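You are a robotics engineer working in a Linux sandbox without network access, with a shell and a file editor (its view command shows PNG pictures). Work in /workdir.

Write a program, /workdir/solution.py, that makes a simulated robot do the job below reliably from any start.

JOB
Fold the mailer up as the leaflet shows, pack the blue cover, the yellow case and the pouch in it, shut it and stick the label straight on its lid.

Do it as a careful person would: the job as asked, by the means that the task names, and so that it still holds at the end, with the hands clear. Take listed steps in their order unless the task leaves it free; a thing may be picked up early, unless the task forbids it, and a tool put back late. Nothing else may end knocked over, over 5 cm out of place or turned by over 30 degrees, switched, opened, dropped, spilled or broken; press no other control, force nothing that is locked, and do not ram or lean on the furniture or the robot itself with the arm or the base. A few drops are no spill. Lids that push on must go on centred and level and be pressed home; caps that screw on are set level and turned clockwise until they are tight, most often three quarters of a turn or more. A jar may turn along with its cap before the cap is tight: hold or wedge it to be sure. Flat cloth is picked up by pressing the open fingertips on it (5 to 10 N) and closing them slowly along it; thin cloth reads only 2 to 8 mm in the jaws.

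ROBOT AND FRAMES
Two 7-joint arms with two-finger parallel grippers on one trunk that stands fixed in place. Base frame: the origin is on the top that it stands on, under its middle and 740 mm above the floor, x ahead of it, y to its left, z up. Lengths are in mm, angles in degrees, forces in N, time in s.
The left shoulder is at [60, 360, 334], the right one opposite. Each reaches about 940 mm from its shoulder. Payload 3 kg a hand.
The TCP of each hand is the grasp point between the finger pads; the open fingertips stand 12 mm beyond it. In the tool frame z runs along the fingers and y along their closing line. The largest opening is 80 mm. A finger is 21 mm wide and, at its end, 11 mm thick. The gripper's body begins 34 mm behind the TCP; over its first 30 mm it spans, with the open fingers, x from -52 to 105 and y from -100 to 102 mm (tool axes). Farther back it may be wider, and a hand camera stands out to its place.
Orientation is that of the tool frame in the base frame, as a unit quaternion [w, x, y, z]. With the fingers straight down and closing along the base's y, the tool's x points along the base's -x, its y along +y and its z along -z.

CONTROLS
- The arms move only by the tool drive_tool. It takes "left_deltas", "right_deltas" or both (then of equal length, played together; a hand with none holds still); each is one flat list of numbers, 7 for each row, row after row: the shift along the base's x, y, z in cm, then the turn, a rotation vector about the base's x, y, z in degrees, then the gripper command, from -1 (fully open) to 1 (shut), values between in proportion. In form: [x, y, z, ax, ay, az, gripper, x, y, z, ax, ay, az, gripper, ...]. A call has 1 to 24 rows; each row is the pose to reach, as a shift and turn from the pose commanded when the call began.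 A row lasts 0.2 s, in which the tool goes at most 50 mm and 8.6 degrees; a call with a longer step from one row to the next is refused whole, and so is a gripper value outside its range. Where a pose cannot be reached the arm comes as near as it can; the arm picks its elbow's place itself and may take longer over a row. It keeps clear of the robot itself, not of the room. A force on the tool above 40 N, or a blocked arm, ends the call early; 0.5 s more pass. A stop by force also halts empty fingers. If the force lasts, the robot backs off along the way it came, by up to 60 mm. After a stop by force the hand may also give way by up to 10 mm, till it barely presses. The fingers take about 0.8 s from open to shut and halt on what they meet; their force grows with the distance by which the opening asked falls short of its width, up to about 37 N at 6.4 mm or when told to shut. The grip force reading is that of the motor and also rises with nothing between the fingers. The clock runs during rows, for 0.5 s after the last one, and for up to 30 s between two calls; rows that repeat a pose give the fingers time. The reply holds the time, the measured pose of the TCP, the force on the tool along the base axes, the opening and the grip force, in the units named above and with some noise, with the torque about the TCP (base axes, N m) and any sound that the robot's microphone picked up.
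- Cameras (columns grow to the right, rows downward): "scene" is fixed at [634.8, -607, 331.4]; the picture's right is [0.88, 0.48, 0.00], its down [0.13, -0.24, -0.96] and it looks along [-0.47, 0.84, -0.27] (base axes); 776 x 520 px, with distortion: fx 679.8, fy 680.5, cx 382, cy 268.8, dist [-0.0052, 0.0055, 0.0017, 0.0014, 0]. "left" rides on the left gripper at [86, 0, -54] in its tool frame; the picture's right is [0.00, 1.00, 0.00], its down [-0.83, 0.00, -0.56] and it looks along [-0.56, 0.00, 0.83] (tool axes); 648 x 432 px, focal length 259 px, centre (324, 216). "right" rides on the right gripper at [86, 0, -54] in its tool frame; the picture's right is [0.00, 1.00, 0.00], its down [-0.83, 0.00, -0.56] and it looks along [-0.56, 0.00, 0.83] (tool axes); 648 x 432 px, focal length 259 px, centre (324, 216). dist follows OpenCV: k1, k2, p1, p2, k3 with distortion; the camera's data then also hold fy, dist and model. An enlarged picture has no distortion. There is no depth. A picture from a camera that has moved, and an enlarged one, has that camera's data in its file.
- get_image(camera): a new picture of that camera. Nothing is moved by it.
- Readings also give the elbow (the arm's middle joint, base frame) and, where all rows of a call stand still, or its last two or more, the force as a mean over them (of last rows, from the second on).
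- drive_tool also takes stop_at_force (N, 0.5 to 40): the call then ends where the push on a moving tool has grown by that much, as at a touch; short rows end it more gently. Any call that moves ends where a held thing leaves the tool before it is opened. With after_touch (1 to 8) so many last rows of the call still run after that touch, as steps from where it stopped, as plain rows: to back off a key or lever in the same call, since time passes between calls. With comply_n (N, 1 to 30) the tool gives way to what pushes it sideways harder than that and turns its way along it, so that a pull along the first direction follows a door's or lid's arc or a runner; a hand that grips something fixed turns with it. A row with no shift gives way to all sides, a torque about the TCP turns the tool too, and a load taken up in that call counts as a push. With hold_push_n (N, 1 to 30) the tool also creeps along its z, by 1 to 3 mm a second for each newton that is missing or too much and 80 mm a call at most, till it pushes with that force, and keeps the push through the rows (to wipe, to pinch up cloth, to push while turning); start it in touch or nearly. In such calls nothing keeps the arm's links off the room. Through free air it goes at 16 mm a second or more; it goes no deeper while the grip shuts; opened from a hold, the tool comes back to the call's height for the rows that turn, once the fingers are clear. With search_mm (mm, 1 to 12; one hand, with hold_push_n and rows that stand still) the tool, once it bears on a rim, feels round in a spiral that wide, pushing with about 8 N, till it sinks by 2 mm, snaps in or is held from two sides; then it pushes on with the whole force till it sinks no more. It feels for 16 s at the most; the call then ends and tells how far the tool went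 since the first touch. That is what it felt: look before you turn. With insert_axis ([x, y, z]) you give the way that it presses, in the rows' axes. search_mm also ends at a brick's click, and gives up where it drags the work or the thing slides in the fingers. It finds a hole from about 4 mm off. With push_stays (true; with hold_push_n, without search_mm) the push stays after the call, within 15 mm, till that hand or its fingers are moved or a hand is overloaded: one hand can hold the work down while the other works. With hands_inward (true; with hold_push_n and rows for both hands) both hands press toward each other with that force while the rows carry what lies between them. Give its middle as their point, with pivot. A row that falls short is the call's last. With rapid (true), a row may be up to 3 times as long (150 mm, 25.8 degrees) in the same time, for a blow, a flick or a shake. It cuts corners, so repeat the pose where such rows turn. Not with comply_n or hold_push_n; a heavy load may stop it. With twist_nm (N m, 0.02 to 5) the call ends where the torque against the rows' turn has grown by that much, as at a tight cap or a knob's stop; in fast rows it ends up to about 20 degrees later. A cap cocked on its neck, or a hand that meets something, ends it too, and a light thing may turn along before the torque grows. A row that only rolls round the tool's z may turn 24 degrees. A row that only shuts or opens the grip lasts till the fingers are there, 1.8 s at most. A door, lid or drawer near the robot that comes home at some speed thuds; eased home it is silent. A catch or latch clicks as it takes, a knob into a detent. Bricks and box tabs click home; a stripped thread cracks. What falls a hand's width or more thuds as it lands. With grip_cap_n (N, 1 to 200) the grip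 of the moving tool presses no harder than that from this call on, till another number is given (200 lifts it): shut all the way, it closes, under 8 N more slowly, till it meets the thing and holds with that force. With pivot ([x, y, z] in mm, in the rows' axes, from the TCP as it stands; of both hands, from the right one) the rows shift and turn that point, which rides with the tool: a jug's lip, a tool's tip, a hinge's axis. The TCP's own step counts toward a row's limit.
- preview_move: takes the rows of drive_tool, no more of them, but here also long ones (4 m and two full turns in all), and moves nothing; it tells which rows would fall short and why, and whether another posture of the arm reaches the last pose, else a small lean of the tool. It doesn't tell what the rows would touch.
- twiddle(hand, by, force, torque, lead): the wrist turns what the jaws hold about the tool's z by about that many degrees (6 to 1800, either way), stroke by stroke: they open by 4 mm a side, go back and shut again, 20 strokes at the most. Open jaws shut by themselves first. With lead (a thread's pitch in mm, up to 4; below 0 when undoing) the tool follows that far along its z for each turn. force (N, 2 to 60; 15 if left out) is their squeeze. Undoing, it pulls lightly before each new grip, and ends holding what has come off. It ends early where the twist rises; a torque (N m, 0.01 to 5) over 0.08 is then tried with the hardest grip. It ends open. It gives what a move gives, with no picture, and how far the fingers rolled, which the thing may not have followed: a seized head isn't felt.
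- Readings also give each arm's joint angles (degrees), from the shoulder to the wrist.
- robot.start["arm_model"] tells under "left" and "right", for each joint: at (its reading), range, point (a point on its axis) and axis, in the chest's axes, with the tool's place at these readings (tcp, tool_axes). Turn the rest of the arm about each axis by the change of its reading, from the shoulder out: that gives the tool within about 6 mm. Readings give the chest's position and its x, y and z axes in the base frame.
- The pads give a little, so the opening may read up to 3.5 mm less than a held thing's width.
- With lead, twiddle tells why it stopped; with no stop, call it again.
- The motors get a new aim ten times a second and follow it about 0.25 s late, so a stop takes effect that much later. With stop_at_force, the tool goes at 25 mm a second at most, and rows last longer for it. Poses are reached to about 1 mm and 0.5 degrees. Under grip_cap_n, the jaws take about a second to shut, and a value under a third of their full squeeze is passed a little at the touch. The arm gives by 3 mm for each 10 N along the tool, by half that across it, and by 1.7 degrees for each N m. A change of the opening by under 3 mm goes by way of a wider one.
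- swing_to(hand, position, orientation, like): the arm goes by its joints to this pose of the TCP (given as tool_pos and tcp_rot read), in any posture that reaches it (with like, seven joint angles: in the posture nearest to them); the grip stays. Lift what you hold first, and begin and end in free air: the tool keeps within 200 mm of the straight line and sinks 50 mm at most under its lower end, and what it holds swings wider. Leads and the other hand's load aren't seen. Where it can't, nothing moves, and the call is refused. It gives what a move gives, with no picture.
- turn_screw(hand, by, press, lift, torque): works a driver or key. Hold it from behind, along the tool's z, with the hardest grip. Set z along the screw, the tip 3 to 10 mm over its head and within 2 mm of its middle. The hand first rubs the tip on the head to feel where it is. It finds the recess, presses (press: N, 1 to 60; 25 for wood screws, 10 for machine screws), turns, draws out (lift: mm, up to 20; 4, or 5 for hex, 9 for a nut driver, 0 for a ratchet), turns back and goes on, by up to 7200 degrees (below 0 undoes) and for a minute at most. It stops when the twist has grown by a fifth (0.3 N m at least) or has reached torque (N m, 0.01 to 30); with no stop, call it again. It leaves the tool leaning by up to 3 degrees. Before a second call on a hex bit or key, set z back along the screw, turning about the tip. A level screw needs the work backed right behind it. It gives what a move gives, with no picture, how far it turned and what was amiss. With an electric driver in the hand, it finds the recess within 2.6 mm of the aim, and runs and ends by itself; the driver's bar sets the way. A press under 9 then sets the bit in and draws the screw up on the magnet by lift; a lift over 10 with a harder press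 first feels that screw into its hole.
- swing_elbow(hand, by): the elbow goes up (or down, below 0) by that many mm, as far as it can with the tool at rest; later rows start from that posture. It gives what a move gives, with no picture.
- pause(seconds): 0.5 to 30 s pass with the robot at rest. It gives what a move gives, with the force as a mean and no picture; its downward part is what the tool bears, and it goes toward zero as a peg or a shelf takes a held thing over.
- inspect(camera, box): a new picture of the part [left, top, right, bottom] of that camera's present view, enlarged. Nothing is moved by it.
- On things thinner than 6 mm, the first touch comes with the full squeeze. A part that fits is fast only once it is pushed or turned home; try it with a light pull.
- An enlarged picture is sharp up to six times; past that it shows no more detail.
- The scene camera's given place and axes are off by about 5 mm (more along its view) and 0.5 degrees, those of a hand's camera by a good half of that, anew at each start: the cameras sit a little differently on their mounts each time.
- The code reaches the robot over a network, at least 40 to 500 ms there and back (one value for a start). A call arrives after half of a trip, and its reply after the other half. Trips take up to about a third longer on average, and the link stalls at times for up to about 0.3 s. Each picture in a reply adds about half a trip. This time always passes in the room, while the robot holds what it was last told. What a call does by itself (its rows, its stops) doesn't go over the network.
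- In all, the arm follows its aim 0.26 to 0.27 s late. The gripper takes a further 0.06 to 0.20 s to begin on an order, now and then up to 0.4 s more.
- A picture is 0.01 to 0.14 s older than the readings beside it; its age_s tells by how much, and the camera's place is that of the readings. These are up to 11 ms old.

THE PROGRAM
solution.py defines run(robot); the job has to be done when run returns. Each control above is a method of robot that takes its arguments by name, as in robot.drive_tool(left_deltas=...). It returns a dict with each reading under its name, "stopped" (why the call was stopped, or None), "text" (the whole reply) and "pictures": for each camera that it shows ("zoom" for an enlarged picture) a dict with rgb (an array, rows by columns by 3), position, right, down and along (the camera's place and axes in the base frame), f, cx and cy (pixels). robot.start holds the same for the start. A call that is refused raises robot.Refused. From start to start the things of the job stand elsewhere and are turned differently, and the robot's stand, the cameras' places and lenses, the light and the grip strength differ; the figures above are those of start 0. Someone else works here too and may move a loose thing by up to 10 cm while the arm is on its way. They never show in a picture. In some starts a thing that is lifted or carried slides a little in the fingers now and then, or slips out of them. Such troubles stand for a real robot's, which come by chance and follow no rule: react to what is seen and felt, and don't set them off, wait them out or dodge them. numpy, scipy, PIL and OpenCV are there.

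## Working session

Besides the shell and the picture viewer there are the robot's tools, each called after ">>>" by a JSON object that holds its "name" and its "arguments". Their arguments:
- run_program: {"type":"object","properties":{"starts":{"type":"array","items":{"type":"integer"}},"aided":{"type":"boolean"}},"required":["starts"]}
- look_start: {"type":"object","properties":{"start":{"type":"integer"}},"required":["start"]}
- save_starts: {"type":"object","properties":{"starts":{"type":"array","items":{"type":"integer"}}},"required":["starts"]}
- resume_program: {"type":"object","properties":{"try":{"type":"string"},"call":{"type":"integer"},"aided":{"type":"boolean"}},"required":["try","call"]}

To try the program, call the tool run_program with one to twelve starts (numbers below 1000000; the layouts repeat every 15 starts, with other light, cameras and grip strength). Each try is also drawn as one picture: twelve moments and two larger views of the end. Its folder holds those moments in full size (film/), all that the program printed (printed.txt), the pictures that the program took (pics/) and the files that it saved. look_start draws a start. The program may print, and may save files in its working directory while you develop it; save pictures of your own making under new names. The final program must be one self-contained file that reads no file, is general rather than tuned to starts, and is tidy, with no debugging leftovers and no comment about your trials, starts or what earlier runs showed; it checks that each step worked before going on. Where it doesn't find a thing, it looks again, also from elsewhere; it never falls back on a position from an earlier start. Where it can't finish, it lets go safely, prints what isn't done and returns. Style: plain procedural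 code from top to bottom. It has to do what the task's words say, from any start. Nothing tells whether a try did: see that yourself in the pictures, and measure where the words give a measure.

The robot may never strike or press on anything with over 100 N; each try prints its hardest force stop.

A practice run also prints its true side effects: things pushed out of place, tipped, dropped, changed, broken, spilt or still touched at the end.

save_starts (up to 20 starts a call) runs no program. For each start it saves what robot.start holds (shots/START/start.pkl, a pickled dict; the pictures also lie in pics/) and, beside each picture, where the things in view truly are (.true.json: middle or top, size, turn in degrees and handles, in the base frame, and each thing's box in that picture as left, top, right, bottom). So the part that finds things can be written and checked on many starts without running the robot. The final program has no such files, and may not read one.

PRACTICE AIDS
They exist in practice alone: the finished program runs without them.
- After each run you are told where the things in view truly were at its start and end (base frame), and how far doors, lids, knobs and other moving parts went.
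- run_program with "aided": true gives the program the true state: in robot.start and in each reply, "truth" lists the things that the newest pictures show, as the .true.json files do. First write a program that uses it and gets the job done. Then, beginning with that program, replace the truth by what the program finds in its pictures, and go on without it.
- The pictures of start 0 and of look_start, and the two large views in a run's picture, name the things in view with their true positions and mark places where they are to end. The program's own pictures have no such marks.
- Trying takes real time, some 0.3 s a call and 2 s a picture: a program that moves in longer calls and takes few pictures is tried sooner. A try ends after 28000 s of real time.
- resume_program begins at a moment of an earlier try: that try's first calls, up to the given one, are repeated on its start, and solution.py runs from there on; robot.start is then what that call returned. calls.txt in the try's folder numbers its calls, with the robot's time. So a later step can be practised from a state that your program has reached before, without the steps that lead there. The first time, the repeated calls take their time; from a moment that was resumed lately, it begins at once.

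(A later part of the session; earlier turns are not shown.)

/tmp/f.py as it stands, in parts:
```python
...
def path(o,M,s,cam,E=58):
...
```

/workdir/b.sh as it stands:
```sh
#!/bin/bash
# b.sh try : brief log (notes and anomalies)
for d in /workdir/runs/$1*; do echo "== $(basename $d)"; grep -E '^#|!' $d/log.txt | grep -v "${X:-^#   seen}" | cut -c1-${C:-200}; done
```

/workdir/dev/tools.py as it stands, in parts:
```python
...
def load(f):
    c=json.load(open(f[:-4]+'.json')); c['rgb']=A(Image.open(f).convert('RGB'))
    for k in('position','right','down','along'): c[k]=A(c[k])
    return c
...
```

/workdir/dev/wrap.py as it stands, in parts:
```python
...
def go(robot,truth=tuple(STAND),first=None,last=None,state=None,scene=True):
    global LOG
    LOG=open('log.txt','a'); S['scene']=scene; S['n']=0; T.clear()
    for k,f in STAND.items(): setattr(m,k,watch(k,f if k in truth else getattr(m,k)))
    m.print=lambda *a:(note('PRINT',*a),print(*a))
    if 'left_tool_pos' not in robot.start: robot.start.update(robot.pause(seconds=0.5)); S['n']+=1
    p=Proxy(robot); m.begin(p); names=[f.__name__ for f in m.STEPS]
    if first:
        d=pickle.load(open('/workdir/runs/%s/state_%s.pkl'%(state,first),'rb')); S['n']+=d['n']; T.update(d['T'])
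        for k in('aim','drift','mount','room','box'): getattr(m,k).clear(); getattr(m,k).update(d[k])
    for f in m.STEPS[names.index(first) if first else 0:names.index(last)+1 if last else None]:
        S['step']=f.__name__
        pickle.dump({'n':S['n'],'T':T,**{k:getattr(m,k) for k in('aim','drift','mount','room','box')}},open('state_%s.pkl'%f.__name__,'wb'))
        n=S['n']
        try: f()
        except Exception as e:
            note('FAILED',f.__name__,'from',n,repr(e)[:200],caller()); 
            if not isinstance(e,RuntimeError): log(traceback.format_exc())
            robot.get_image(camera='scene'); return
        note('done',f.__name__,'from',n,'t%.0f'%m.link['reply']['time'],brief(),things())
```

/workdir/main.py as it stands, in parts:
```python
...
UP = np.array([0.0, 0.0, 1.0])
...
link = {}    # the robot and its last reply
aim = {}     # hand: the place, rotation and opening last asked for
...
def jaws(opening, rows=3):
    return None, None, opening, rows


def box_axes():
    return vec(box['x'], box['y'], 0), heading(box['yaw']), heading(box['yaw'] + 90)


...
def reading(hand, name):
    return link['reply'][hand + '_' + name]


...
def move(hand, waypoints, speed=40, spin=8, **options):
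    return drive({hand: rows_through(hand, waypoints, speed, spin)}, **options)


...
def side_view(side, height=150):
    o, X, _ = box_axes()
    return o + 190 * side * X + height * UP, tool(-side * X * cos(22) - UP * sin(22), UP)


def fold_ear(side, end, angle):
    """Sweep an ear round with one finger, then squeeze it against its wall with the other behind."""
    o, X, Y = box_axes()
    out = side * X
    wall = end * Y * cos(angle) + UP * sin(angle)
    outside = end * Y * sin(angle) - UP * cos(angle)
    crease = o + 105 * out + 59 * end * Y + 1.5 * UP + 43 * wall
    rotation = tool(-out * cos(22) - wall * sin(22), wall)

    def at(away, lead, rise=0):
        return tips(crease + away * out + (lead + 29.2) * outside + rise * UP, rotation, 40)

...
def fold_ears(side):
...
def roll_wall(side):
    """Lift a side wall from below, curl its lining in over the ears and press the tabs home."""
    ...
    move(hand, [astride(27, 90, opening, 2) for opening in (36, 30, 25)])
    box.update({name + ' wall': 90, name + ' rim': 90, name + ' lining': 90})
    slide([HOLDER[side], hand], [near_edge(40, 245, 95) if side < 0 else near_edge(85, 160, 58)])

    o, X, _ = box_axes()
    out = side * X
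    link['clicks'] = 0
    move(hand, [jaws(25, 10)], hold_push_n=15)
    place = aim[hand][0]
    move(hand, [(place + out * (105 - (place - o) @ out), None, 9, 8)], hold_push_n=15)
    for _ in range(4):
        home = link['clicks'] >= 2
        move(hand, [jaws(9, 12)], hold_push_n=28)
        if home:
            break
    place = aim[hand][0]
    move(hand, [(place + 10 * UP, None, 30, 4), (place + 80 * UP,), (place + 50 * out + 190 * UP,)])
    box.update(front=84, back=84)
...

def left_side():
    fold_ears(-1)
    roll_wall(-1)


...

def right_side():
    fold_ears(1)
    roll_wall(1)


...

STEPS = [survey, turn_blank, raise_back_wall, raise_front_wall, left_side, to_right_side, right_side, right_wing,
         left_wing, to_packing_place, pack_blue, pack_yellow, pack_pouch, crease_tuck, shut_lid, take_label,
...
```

```bash
cd /workdir; python3 - <<'E'
s=open('main.py').read()
def rep(a,b,n=1):
    global s
    assert s.count(a)>=1,a
    s=s.replace(a,b)
a=s.index("\n    o, X, _ = box_axes()\n    out = side * X\n    link['clicks'] = 0"); b=s.index("    place = aim[hand][0]\n    move(hand, [(place + 10 * UP, None, 30, 4)")
s=s[:a]+'''
    o, X, _ = box_axes()
    out = side * X
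    link['clicks'] = 0
    move(hand, [jaws(25, 8)], hold_push_n=12)
    centring = 105 - (aim[hand][0] - o) @ out
    for _ in range(6):
        move(hand, [(aim[hand][0] + centring * out, None, 5, 8)], hold_push_n=6)
        centring = 0.25 * out @ reading(hand, 'wrist_force')
        move(hand, [(aim[hand][0] + centring * out, None, 9, 2), jaws(9, 12)], hold_push_n=28)
        centring = 0.2 * out @ reading(hand, 'wrist_force')
        if link['clicks'] >= 2:
            break
    move(hand, [(aim[hand][0] + centring * out, None, 9, 12)], hold_push_n=30)
'''+s[b:]
rep('''def left_side():
    fold_ears(-1)
    roll_wall(-1)
''','''def left_ears():
    fold_ears(-1)


def left_wall():
    roll_wall(-1)
''')
rep('''def right_side():
    fold_ears(1)
    roll_wall(1)
''','''def right_ears():
    fold_ears(1)


def right_wall():
    roll_wall(1)
''')
rep("left_side, to_right_side, right_side, right_wing,","left_ears, left_wall, to_right_side, right_ears, right_wall, right_wing,")
open('main.py','w').write(s)
s=open('dev/wrap.py').read()
rep('''    if first:
''','''    if first and ':' in state:
        d=pickle.load(open('/workdir/runs/%s/look_%03d.pkl'%(state.split(':')[0],int(state.split(':')[1])),'rb')); S['n']+=d['n']+1
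        for k in('mount','room','box'): getattr(m,k).update(d[k])
        for h in m.aim: m.aim[h]=(*m.aim[h][:2],m.aim[h][2] if m.aim[h][2]>5 else 0)
    elif first:
''')
open('dev/wrap.py','w').write(s)
E
ls runs/060_start11/look* runs/060_start4/look* | xargs -n1 basename | tr '\n' ' '; sed -n '88,94p' runs/060_start11/calls.txt; grep -E "crease_tuck|shut_lid|look" runs/060_start4/log.txt | tail -22 | sed -E 's/ lfe89 lbe89 lw89 lr[0-9]+ ll[0-9]+//' | cut -c1-170
cat > solution.py <<'E'
import sys; sys.path.insert(0,'/workdir/dev')
import wrap
def run(robot): wrap.go(robot,first='left_wall',last='right_wall',state='060_start11:91')
E
```

```text
look_003.pkl look_006.pkl look_011.pkl look_014.pkl look_017.pkl look_024.pkl look_032.pkl look_038.pkl look_053.pkl look_075.pkl look_091.pkl look_109.pkl look_003.pkl look_006.pkl look_011.pkl look_014.pkl look_017.pkl look_024.pkl look_031.pkl look_039.pkl look_045.pkl look_060.pkl look_081.pkl look_096.pkl look_113.pkl look_124.pkl look_140.pkl look_157.pkl look_161.pkl look_171.pkl look_184.pkl look_193.pkl look_201.pkl look_204.pkl look_207.pkl look_214.pkl look_219.pkl look_222.pkl look_225.pkl look_232.pkl look_237.pkl look_240.pkl look_243.pkl look_250.pkl look_255.pkl look_259.pkl look_271.pkl 88 181.6 s pause
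89 185.0 s drive_tool
90 185.9 s drive_tool
91 186.0 s get_image
92 186.1 s get_image
93 191.4 s swing_to
94 193.4 s drive_tool
[255] look left   M355,123,-3 f83 l-16 lwg90 lr77 rfe87 rbe80 rwg87 rr51 rl62
[257 t530] crease_tuck:741 swing |L 451,559,260 F0,-1,0 w47.9 q30,-23,-56,144,-24,52,-69   M355,123,-3 b83 l-16 lwg90 rwg87
[258 t535] crease_tuck:742 |R 291,67,291 F0,-1,0 w50.4   M355,123,-3 f83 l-16 lfe89 lbe89 lwg90 lw89 lr77 ll101 rwg87
[259] look right   M355,123,-3 f83 b83 l-16 lfe89 lbe89 lwg90 lw89 lr77 ll101 rwg87 rl62
[261 t537] crease_tuck:750 |R 363,277,278 F1,0,0 w50.4   M355,123,-3 b83 l-16 lbe89 lwg90 lw89 lr77 ll101 rbe80 rwg87 rr51 rl62
[262 t539] crease_tuck:751 |R 362,249,213 F0,-0,-0 w50.4   M355,123,-3 b83 l-16 lbe89 lwg90 lw89 lr77 ll101 rbe80 rwg87 rr51 rl62
[263 t541] crease_tuck:752 |R 361,241,216 F-1,-1,1 w2.0   M356,125,-3 b83 l-13 t9 lbe89 lwg90 lw89 lr77 ll101 rbe80 rwg87 rr51 rl62
[264 t546] crease_tuck:753 |R 360,186,175 F1,2,8 w2.0   M357,130,-3 f83 b83 l-11 t105 lbe89 lwg90 lw89 lr77 ll101 rbe80 rwg87 rl62
[265 t551] crease_tuck:754 pause |r F0,1,8   M357,130,-3 f83 b83 l-11 t106 lbe89 lwg90 lw89 lr77 ll101 rbe80 rwg87 rl62
[266 t555] crease_tuck:755 |R 354,95,179 F-1,2,16 w2.5   M355,108,-2 f84 b88 l16 t71 lfe89 lwg90 lw89 lr77 ll101 rfe94 rwg96 rl89
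[267 t560] crease_tuck:756 pause |r F-1,-1,16   M355,108,-2 f85 b88 l16 t70 lfe89 lwg90 lw89 lr77 ll101 rfe98 rwg97 rl78
[268 t564] crease_tuck:757 |R 353,78,209 F-0,0,0 w50.1   M355,108,-2 f83 b88 t61 lfe89 lwg90 lw89 lr77 ll101 rfe89 rwg89 rl68
[269 t565] crease_tuck:758 |R 351,49,290 F-0,1,-1 w50.1   M355,108,-2 f83 b88 t61 lfe89 lwg90 lw89 lr77 ll101 rfe89 rwg89 rl68
[270 t567] crease_tuck:759 |R 292,66,290 F0,0,0 w50.1   M355,108,-2 f83 b88 t61 lfe89 lbe89 lwg90 lw89 lr77 ll101 rwg89 rl68
[271] look right   M355,108,-2 f83 b88 t61 lfe89 lbe89 lwg90 lw89 lr77 ll101 rwg89 rl68
# done crease_tuck from 256 t567 M355,108,-2 f83 b88 t61 lfe89 lbe89 lwg90 lw89 lr77 ll101 rwg89 rl68  blu(1,-6,11 y-2 t0) yel(0,-4,27 y0 t0) pou(1,-3,43 y0 t0)
[273 t571] shut_lid:780 swing |L 495,284,100 F-0,-0,0 w47.9 q-38,27,27,136,61,63,25   M355,108,-2 b88 t61 lfe89 lwg90 lr77 rfe89 rbe85 rwg89 rw51 rr49 rl68
[274 t573] shut_lid:781 |L 392,198,50 F0,-1,-0 w79.8   M355,108,-2 f83 b88 t61 lbe89 lwg90 rfe89 rbe85 rwg89 rw51 rr49 rl68
[275 t575] shut_lid:782 |L 391,187,51 F-0,0,-0 w79.8   M355,108,-2 f83 b88 t61 lbe89 lwg90 rfe89 rbe85 rwg89 rw51 rr49 rl68
[276 t577] shut_lid:784 |R 343,191,214 F-1,-0,-0 w55.2   M355,108,-2 f83 b88 t61 lbe89 lwg90 rfe89 rbe85 rwg89 rw51 rr49 rl68
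[277 t583] shut_lid:787 |R 341,102,142 F1,2,4 w56.0 !STOP stopped in row 21 (right hand): the force on the tool passed its limit at 48 N (the readings are from after the 
# FAILED shut_lid from 272 RuntimeError('stopped in row 21 (right hand): the force on the tool passed its limit at 48 N (the readings are from after the stop); the comman
```

>>> {"name": "resume_program", "arguments": {"try": "060_start11", "call": 92, "aided": true}}

```text
start 11: the program ran to its end; ended at 334 s after 62 calls; force stops 0; side effects: order box front is still touched; picture: runs/061_start11/film.png
truly, at the start (base frame, mm): mailer middle [254.0, 264.0, 2.0], turned 91.0 degrees; blue cover middle [135.0, -120.0, 14.0], turned 88.0 degrees; mailer inside top [250.0, 263.0, 3.0], turned 91.0 degrees; yellow case middle [212.0, -122.0, 14.0], turned 88.0 degrees; pouch middle [285.0, -124.0, 14.0], turned 88.0 degrees; label middle [233.0, 601.0, 75.0], turned 101.0 degrees; mailer right front ear middle [341.0, 397.0, 2.0], turned to -0.0 degrees (shut 90.0, open 0.0); mailer right inner wall middle [250.0, 473.0, 2.0], turned to 0.0 degrees (shut 90.0, open 0.0); mailer right wall top middle [251.0, 438.0, 2.0], turned to 0.0 degrees (shut 90.0, open 0.0); mailer right outer wall middle [251.0, 403.0, 2.0], turned to -0.0 degrees (shut 90.0, open 0.0); mailer front wall middle [345.0, 265.0, 2.0], turned to -0.0 degrees (shut 90.0, open 0.0); label feeder middle [196.0, 594.0, 38.0], turned 101.0 degrees; mailer left front ear middle [346.0, 134.0, 2.0], turned to -0.0 degrees (shut 90.0, open 0.0); mailer right back ear middle [162.0, 393.0, 2.0], turned to 0.0 degrees (shut 90.0, open 0.0)
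truly, at the end (base frame, mm): mailer middle [264.0, 159.0, 2.0], turned 58.0 degrees; blue cover middle [135.0, -120.0, 14.0], turned 88.0 degrees; mailer inside top [261.0, 161.0, 3.0], turned 58.0 degrees; yellow case middle [212.0, -122.0, 14.0], turned 88.0 degrees; pouch middle [285.0, -124.0, 14.0], turned 88.0 degrees; label middle [233.0, 601.0, 75.0], turned 101.0 degrees; mailer left front ear middle [238.0, 51.0, 34.0], turned to 89.5 degrees (shut 90.0, open 0.0); mailer left inner wall middle [209.0, 73.0, 35.0], turned to 96.8 degrees (shut 90.0, open 0.0); mailer left wall top middle [207.0, 70.0, 65.0], turned to 82.5 degrees (shut 90.0, open 0.0); mailer left outer wall middle [206.0, 67.0, 33.0], turned to 89.6 degrees (shut 90.0, open 0.0); mailer front wall middle [316.0, 126.0, 33.0], turned to 84.0 degrees (shut 90.0, open 0.0); mailer back wall middle [212.0, 192.0, 33.0], turned to 85.4 degrees (shut 90.0, open 0.0); mailer right lid wing middle [257.0, 306.0, 119.0], turned to -0.6 degrees (shut 90.0, open 0.0); mailer right wall top middle [320.0, 248.0, 65.0], turned to 87.4 degrees (shut 90.0, open 0.0); mailer lid middle [193.0, 204.0, 118.0], turned to -15.5 degrees (shut 90.0, open 0.0); mailer right front ear middle [351.0, 228.0, 35.0], turned to 89.5 degrees (shut 90.0, open 0.0)
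truly, parts that move: mailer right front ear turns from 90 (shut) to 0 (open) degrees: -0 at the start, -0 to 146.4 on the way, 89.5 at the end; mailer right inner wall turns from 90 (shut) to 0 (open) degrees: 0 at the start, 0 to 109.7 on the way, 93.1 at the end; mailer right wall top turns from 90 (shut) to 0 (open) degrees: 0 at the start, 0 to 90.8 on the way, 87.4 at the end; mailer right outer wall turns from 90 (shut) to 0 (open) degrees: -0 at the start, -0 to 90.4 on the way, 89.6 at the end; mailer front wall turns from 90 (shut) to 0 (open) degrees: -0 at the start, -0.4 to 91.2 on the way, 84 at the end; mailer left front ear turns from 90 (shut) to 0 (open) degrees: -0 at the start, -0 to 144.5 on the way, 89.5 at the end; mailer right back ear turns from 90 (shut) to 0 (open) degrees: 0 at the start, -7.5 to 141.9 on the way, 89.5 at the end; mailer back wall turns from 90 (shut) to 0 (open) degrees: -0 at the start, -0.1 to 138.5 on the way, 85.4 at the end
```

```bash
cd /workdir; ./b.sh 061; grep -E "roll_wall|slide" runs/061*/log.txt | sed -E 's/ (lfe|lbe|lw|rfe|rbe|rw)(89|90)//g' | cut -c1-150
```

```text
== 061_start11
[107 t228] roll_wall:611 |l F-1,-4,5 |R 324,144,30 F-2,-6,28 w10.5 !heard click, click   M309,247,95 f89 lfe90 lw90 lr81 ll98
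# done left_wall from 92 t234 M309,248,95 f89 b83 l-13 lr83 
# done to_right_side from 111 t254 M304,141,55 f84 b83 l-13 lfe89 lw89 lr82 ll96 
# done right_ears from 120 t299 M304,140,56 tilt1 f84 lfe89 lbe89 lw89 lr82 ll96 rfe86 rbe82 
[150 t328] roll_wall:611 |L 350,230,31 F-1,-1,28 w10.0 !heard click, click   M265,160,57 f84 lfe89 lw89 lr82 ll96 rfe89 rbe89 rw89 rr86 rl93
# done right_wall from 139 t334 M264,159,58 f84 b85 l-15 lfe89 lw89 lr82 ll96 rr87 
[93 t190] roll_wall:593 swing |R 490,-0,102 F0,0,-1 w40.3 q-36,62,66,125,-36,34,-159   M346,258,118 f89 lfe85
[94 t192] roll_wall:594 |R 489,-2,-31 F-0,-0,-0 w50.3   M346,258,118 f89 lfe85
[95 t193] roll_wall:595 |l F-3,6,1 |R 479,21,-26 F3,-6,1 w49.6   M345,261,118 f89 lfe85
[96 t198] roll_wall:596 |R 410,154,85 F4,-3,11 w49.8   M344,259,117 tilt1 f89 lfe88 lw68 lr48 ll23
[97 t200] roll_wall:597 |R 399,172,72 F-0,-1,2 w50.2   M345,259,117 tilt2 f90 lw83 lr59 ll24
[98 t203] roll_wall:598 |R 395,181,45 F-2,3,7 w42.1   M346,258,118 tilt2 f91 lw88 lr36 ll101
[99 t205] roll_wall:599 |l F3,-9,-2 |R 397,175,46 F-2,11,6 w29.7   M347,256,118 tilt1 f89 lr32 ll113
[100 t207] slide:363 |L 362,328,48 F0,-7,3 w2.5 |R 325,151,47 F3,12,10 w29.4   M310,245,95 f88 lr34 ll111
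[101 t210] roll_wall:606 |l F-1,-6,5 |R 325,150,47 F3,9,12 w27.8   M310,245,95 f88 lr36 ll112
[102 t212] roll_wall:609 |l F-1,-12,6 |R 324,143,46 F2,14,4 w17.7   M309,243,95 f88 lr45 ll117
[103 t216] roll_wall:611 |l F-1,-6,5 |R 326,144,36 F-1,-4,24 w13.7   M309,245,95 f88 lr49 ll123
[104 t218] roll_wall:609 |l F-1,-6,6 |R 325,142,35 F3,2,6 w8.8   M309,246,95 f89 lr57 ll122
[105 t222] roll_wall:611 |l F-1,-4,5 |R 325,143,30 F-2,-6,28 w10.1   M309,246,95 f89 lr74 ll104
[106 t224] roll_wall:609 |l F0,-6,4 |R 324,142,30 F2,6,3 w8.9   M309,246,95 f88 lr76 ll103
[107 t228] roll_wall:611 |l F-1,-4,5 |R 324,144,30 F-2,-6,28 w10.5 !heard click, click   M309,247,95 f89 lr81 ll98
[108 t231] roll_wall:615 |l F-0,-4,2 |R 325,144,30 F-0,-2,27 w10.3   M309,247,95 f89 lr82 ll97
[109 t234] roll_wall:617 |l F-0,0,6 |R 330,89,208 F-0,-0,1 w30.5   M309,248,95 f89 lr83 ll96
[118 t252] slide:363 |R 310,39,49 F1,0,0 w2.8   M303,141,55 f83 b83 l-13 lr82 ll96
[140 t302] roll_wall:593 swing |L 497,363,102 F-0,-1,-0 w39.3 q19,21,-28,131,39,64,-72   M304,140,56 tilt1 f84 b86 lr82 ll96
[141 t304] roll_wall:594 |L 498,366,-28 F0,0,1 w49.6   M304,140,56 tilt1 f84 b85 lr82 ll96
[142 t306] roll_wall:595 |L 483,341,-26 F-0,1,1 w49.5   M303,139,56 tilt1 f84 b85 lr82 ll96 rw3
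[143 t311] roll_wall:596 |L 398,219,79 F3,3,-1 w49.5   M302,140,56 tilt1 f83 lr82 ll96 rr26 rl12
[144 t312] roll_wall:597 |L 386,202,72 F1,2,2 w49.7   M302,139,56 f83 lr82 ll96 rr65 rl9
[145 t315] roll_wall:598 |L 384,194,41 F-1,-2,2 w41.9   M304,139,55 f84 lr82 ll96 rr90 rl49
[146 t318] roll_wall:599 |L 387,202,41 F-1,-2,0 w25.4   M304,139,56 f84 lr82 ll96 rw88 rr90 rl66
[147 t320] slide:363 |L 347,226,39 F-0,-1,1 w25.3 |R 276,58,49 F0,1,-0 w2.8   M265,160,57 f84 lr82 ll96 rw88 rr90 rl69
[148 t322] roll_wall:606 |L 346,225,32 F-1,-1,8 w25.3   M265,160,57 f84 lr82 ll96 rr90 rl72
[149 t324] roll_wall:609 |L 350,230,34 F-3,-3,5 w8.7   M265,160,58 f84 lr82 ll96 rr70 rl109
[150 t328] roll_wall:611 |L 350,230,31 F-1,-1,28 w10.0 !heard click, click   M265,160,57 f84 lr82 ll96 rr86 rl93
[151 t330] roll_wall:615 |L 350,230,31 F-1,-1,30 w10.0   M264,160,57 f84 lr82 ll96 rr87 rl93
[152 t334] roll_wall:617 |L 378,273,213 F0,0,-1 w30.0   M264,159,58 f84 b85 lr82 ll96 rr87
```

```bash
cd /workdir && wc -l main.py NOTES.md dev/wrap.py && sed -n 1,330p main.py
```

```text
  883 main.py
   62 NOTES.md
  114 dev/wrap.py
 1059 total
"""Fold a roll-end tuck-top mailer, pack three things in it, shut it and label it.

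Lengths are in mm and angles in degrees. The mailer's own axes are X, along its length to its
right side, and Y, from its front wall to its back wall. A side is -1 (left) or 1 (right).
A waypoint is (place, rotation, opening, rows); whatever is left out or None stays as it is.
A step that goes wrong raises RuntimeError and is tried again after a new look.
"""
import cv2
import numpy as np
from scipy.optimize import least_squares
from scipy.spatial.transform import Rotation

UP = np.array([0.0, 0.0, 1.0])
SETTLE = (None, None, None, 2)
SIDE = {-1: 'left', 1: 'right'}
HELPER = {-1: 'right', 1: 'left'}
HOLDER = {-1: 'left', 1: 'right'}
ITEMS = {'blue cover': (182, 50), 'yellow case': (150, 50), 'pouch': (84, 42)}
ITEM_HEIGHT = 16
LABEL_HEIGHT = 75
LABEL_PLACE = (22, 7)

link = {}    # the robot and its last reply
aim = {}     # hand: the place, rotation and opening last asked for
drift = {}   # hand: how far it stands from that place
mount = {}   # hand: correction of its camera's place and turn
room = {}    # the table's edge, the tray, the feeder and the label
box = {}     # the mailer's x, y, yaw and crease angles


# ---------------------------------------------------------------- geometry

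def sin(angle):
    return np.sin(np.radians(angle))


def cos(angle):
    return np.cos(np.radians(angle))


def vec(*values):
    return np.array(values, float)


def heading(angle):
    return vec(cos(angle), sin(angle), 0)


def wrapped(angle, period=360):
    return (angle + period / 2) % period - period / 2


def turn(axis, angle):
    return Rotation.from_rotvec(axis * np.radians(angle)).as_matrix()


def tool(fingers, camera):
    """Hand rotation from the way the fingers point and the side that the camera is on."""
    z = fingers / np.linalg.norm(fingers)
    x = camera - z * (camera @ z)
    x = x / np.linalg.norm(x)
    return np.column_stack([x, np.cross(z, x), z])


def upright(camera_heading):
    return tool(-UP, heading(camera_heading))


def tips(place, rotation, opening=None, rows=None):
    """Waypoint that puts the middle between the fingertips at this place."""
    return place - 12 * rotation[:, 2], rotation, opening, rows


def jaws(opening, rows=3):
    return None, None, opening, rows


def box_axes():
    return vec(box['x'], box['y'], 0), heading(box['yaw']), heading(box['yaw'] + 90)


def slope(angle):
    """Direction that rises by this angle from the mailer's forward direction."""
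    return -box_axes()[2] * cos(angle) + UP * sin(angle)


def lid_angle():
    return 180 - box['back'] - box['lid']


def on_lid(angle, reach):
    """Point on the lid's middle line, this far from its hinge, with the lid at this angle."""
    o, _, Y = box_axes()
    return o + 65.6 * Y + 64.7 * UP + reach * slope(angle)


def mirrored(half):
    return half + [(-x, y) for x, y in half[::-1]]


def blank_panels():
    """name: (parent, outward direction, distance of the crease, outline in the flat blank)."""
    panels = {
        'base': (None, (0, 1), 0, mirrored([(108, -59), (108, 59)])),
        'front': ('base', (0, -1), 59, mirrored([(105, -122), (105, -59)])),
        'back': ('base', (0, 1), 59, mirrored([(105, 59), (105, 122.5)])),
        'lid': ('back', (0, 1), 122.5, mirrored([(98, 122.5), (98, 237)])),
        'tuck': ('lid', (0, 1), 237, mirrored([(93, 237), (93, 272), (90, 283), (82, 291), (71, 294)])),
    }
    ear = [(105, 62), (159.5, 62), (159.5, 103), (136, 118), (105, 120)]
    wing = [(98, 124), (124, 135), (143, 154), (151, 175), (151, 211), (98, 230)]
    for side, name in SIDE.items():
        for part, parent, crease, outline in [
                ('front ear', 'front', 105, [(x, -y) for x, y in ear]),
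                ('back ear', 'back', 105, ear),
                ('wing', 'lid', 98, wing),
                ('wall', 'base', 108, [(108, -60), (171.5, -60), (171.5, 60), (108, 60)]),
                ('rim', name + ' wall', 171.5, [(171.5, -58), (178, -58), (178, 58), (171.5, 58)]),
                ('lining', name + ' rim', 178, [(178, -56), (240, -54), (240, 54), (178, 56)])]:
            panels[name + ' ' + part] = (parent, (side, 0), crease, [(side * x, y) for x, y in outline])
    return panels


PANELS = blank_panels()


def mailer_slabs(state):
    """The corners of both faces of every panel, for this pose and these crease angles."""
    frames = {None: (turn(UP, state['yaw']), vec(state['x'], state['y'], 1.5))}
    slabs = []
    for name, (parent, outward, crease, outline) in PANELS.items():
        rotation, origin = frames[parent]
        outward = vec(*outward, 0)
        fold = turn(np.cross(outward, UP), state.get(name, 0))
        origin = origin + rotation @ (crease * (outward - fold @ outward))
        rotation = rotation @ fold
        frames[name] = rotation, origin
        middle = origin + np.array(outline, float) @ rotation[:, :2].T
        slabs.append(np.vstack([middle + 1.5 * rotation[:, 2], middle - 1.5 * rotation[:, 2]]))
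    return slabs


def gap_to(points, x, y, yaw, length, width):
    """Least distance of the points from a rectangle on the table; below 0 inside it."""
    local = np.abs((points - vec(x, y, 0)) @ turn(UP, yaw))[:, :2] - vec(length, width) / 2
    return (np.linalg.norm(np.maximum(local, 0), axis=1) + np.minimum(local.max(axis=1), 0)).min()


def clear_y(x, y, yaw):
    """The y nearest to the wanted one at which the mailer keeps clear of tray, feeder and trunk."""
    slabs = mailer_slabs({**box, 'x': x, 'y': y, 'yaw': yaw})
    points = np.vstack([np.linspace(slab, np.roll(slab, 1, axis=0), 8).reshape(-1, 3) for slab in slabs])
    low = points[points[:, 2] < 25]

    def cost(shift):
        offset = vec(0, shift, 0)
        gap = min(gap_to(low + offset, *room['tray'], 220, 240),
                  gap_to(points + offset, *room['feeder'], 120, 118),
                  gap_to(points + offset, 0, 0, 0, 0, 0) - 50)
        return abs(shift) + 10 * max(0, 22 - gap)
    return y + min(range(-90, 91, 3), key=cost)


def near_edge(inside, y, yaw):
    """Mailer pose with its middle this far inside the table's edge."""
    return room['edge'] - inside, y, yaw


# ---------------------------------------------------------------- moving

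def reading(hand, name):
    return link['reply'][hand + '_' + name]


def measured(hand):
    w, x, y, z = reading(hand, 'tcp_rot')
    return vec(*reading(hand, 'tool_pos')), Rotation.from_quat([x, y, z, w]).as_matrix()


def pinching(hand):
    return 1.2 < reading(hand, 'width') < 8


def rows_through(hand, waypoints, speed, spin):
    """Cut waypoints into rows of at most this many mm and degrees."""
    place, rotation, opening = aim[hand]
    rows = []
    for waypoint in waypoints:
        to, facing, width, count = (*waypoint, None, None, None)[:4]
        shift = np.zeros(3) if to is None else to - place
        twist = np.zeros(3) if facing is None else Rotation.from_matrix(facing @ rotation.T).as_rotvec()
        opening = opening if width is None else width
        needed = max(np.linalg.norm(shift) / speed, np.degrees(np.linalg.norm(twist)) / spin)
        count = max(count or 1, int(np.ceil(needed - 1e-6)))
        for part in np.arange(1, count + 1) / count:
            rows.append((place + part * shift, Rotation.from_rotvec(part * twist).as_matrix() @ rotation, opening))
        place, rotation, _ = rows[-1]
    return rows


def drive(paths, holder=None, **options):
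    """Play the rows of one hand or both; tells whether a touch that was asked for ended them."""
    done = 0
    while done < len(next(iter(paths.values()))):
        deltas = {}
        for hand, rows in paths.items():
            origin = aim[hand][0] + drift.pop(hand, 0)
            deltas[hand + '_deltas'] = [
                float(value) for place, rotation, opening in rows[done:done + 24]
                for value in [*(place - origin) / 10,
                              *Rotation.from_matrix(rotation @ aim[hand][1].T).as_rotvec(degrees=True),
                              np.clip(1 - opening / 40, -1, 1)]]
        reply = link['reply'] = link['robot'].drive_tool(**deltas, **options)
        link['clicks'] += str(reply.get('heard', '')).count('click')
        stopped = reply['stopped'] or ''
        short = 'out of reach' in reply['text']
        for hand, rows in paths.items():
            aim[hand] = rows[done:done + 24][-1]
            error = measured(hand)[0] - aim[hand][0]
            if stopped or 'hold_push_n' in options:
                aim[hand] = (*measured(hand), aim[hand][2])
            elif short and np.linalg.norm(error) > 12:
                raise RuntimeError(f'the {hand} hand cannot reach its place')
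            elif not short and np.linalg.norm(reading(hand, 'wrist_force')) < 2.5:
                drift[hand] = error * (0.5 if np.linalg.norm(error) < 4 else 0.9)
        if 'left the tool' in stopped:
            if holder and not pinching(holder):
                raise RuntimeError('the mailer slipped from the fingers')
            done += int(stopped.split('row ')[1].split()[0])
        elif 'as was asked' in stopped:
            return True
        elif stopped:
            raise RuntimeError(stopped)
        else:
            done += 24
    return False


def move(hand, waypoints, speed=40, spin=8, **options):
    return drive({hand: rows_through(hand, waypoints, speed, spin)}, **options)


def shift(hand, offset, speed=40, **options):
    return move(hand, [(aim[hand][0] + offset,)], speed, **options)


def swing(hand, waypoint, posture):
    """Go through free air to a pose, in the arm posture nearest to the given one."""
    place, rotation = waypoint[:2]
    x, y, z, w = Rotation.from_matrix(rotation).as_quat().tolist()
    try:
        link['reply'] = link['robot'].swing_to(
            hand=hand, position=place.tolist(), orientation=[w, x, y, z], like=[float(q) for q in posture])
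    except link['robot'].Refused:
        move(hand, [(place, rotation)])
        return
    drift.pop(hand, None)
    arrived = np.linalg.norm(measured(hand)[0] - place) < 4
    aim[hand] = (*((place, rotation) if arrived else measured(hand)), aim[hand][2])
    if link['reply']['stopped']:
        raise RuntimeError(link['reply']['stopped'])


def wait(seconds):
    link['reply'] = link['robot'].pause(seconds=seconds)


def touch(hand, direction, distance=15, force=3):
    if not shift(hand, distance * direction, speed=2, stop_at_force=force):
        raise RuntimeError('nothing was felt where the card should be')


def withdraw(hand, opening=30, distance=60, rise=0):
    """Open the fingers and draw them back along their length."""
    place, rotation, _ = aim[hand]
    back = place - distance * rotation[:, 2]
    move(hand, [jaws(opening), (back,), (back + rise * UP,)])


def park(hand):
    if hand == 'left':
        swing(hand, (vec(450, 560, 260), upright(120)), [20, 0, 5, 140, 0, 50, 0])
    else:
        swing(hand, (vec(450, -480, 300), upright(200)), [-10, -15, 0, 140, 0, 55, -30])


# ---------------------------------------------------------------- seeing

def photo(hand):
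    return {**link['robot'].get_image(camera=hand)['pictures'][hand], 'hand': hand}


def find_layout(pictures):
    raise NotImplementedError


def find_mailer(hand, creases=()):
    raise NotImplementedError


def find_item(hand, name, guess=None):
    raise NotImplementedError


def find_item_in_hand(hand, name):
    raise NotImplementedError


def find_label(hand):
    raise NotImplementedError


def find_label_in_hand(hand):
    raise NotImplementedError


# ---------------------------------------------------------------- holding and sliding the mailer

def front_grip(x, angle, skew, reach=48, side=1):
    """Hand pose astride the front wall, which stands at this angle."""
    o, X, Y = box_axes()
    wall = slope(angle)
    place = o + x * X - 59 * Y + 1.5 * UP + reach * wall
    return place, tool(-wall * cos(skew) - side * X * sin(skew), side * X)


def pinch(hand):
    move(hand, [jaws(0)])
    if not pinching(hand):
        move(hand, [jaws(0)])
```

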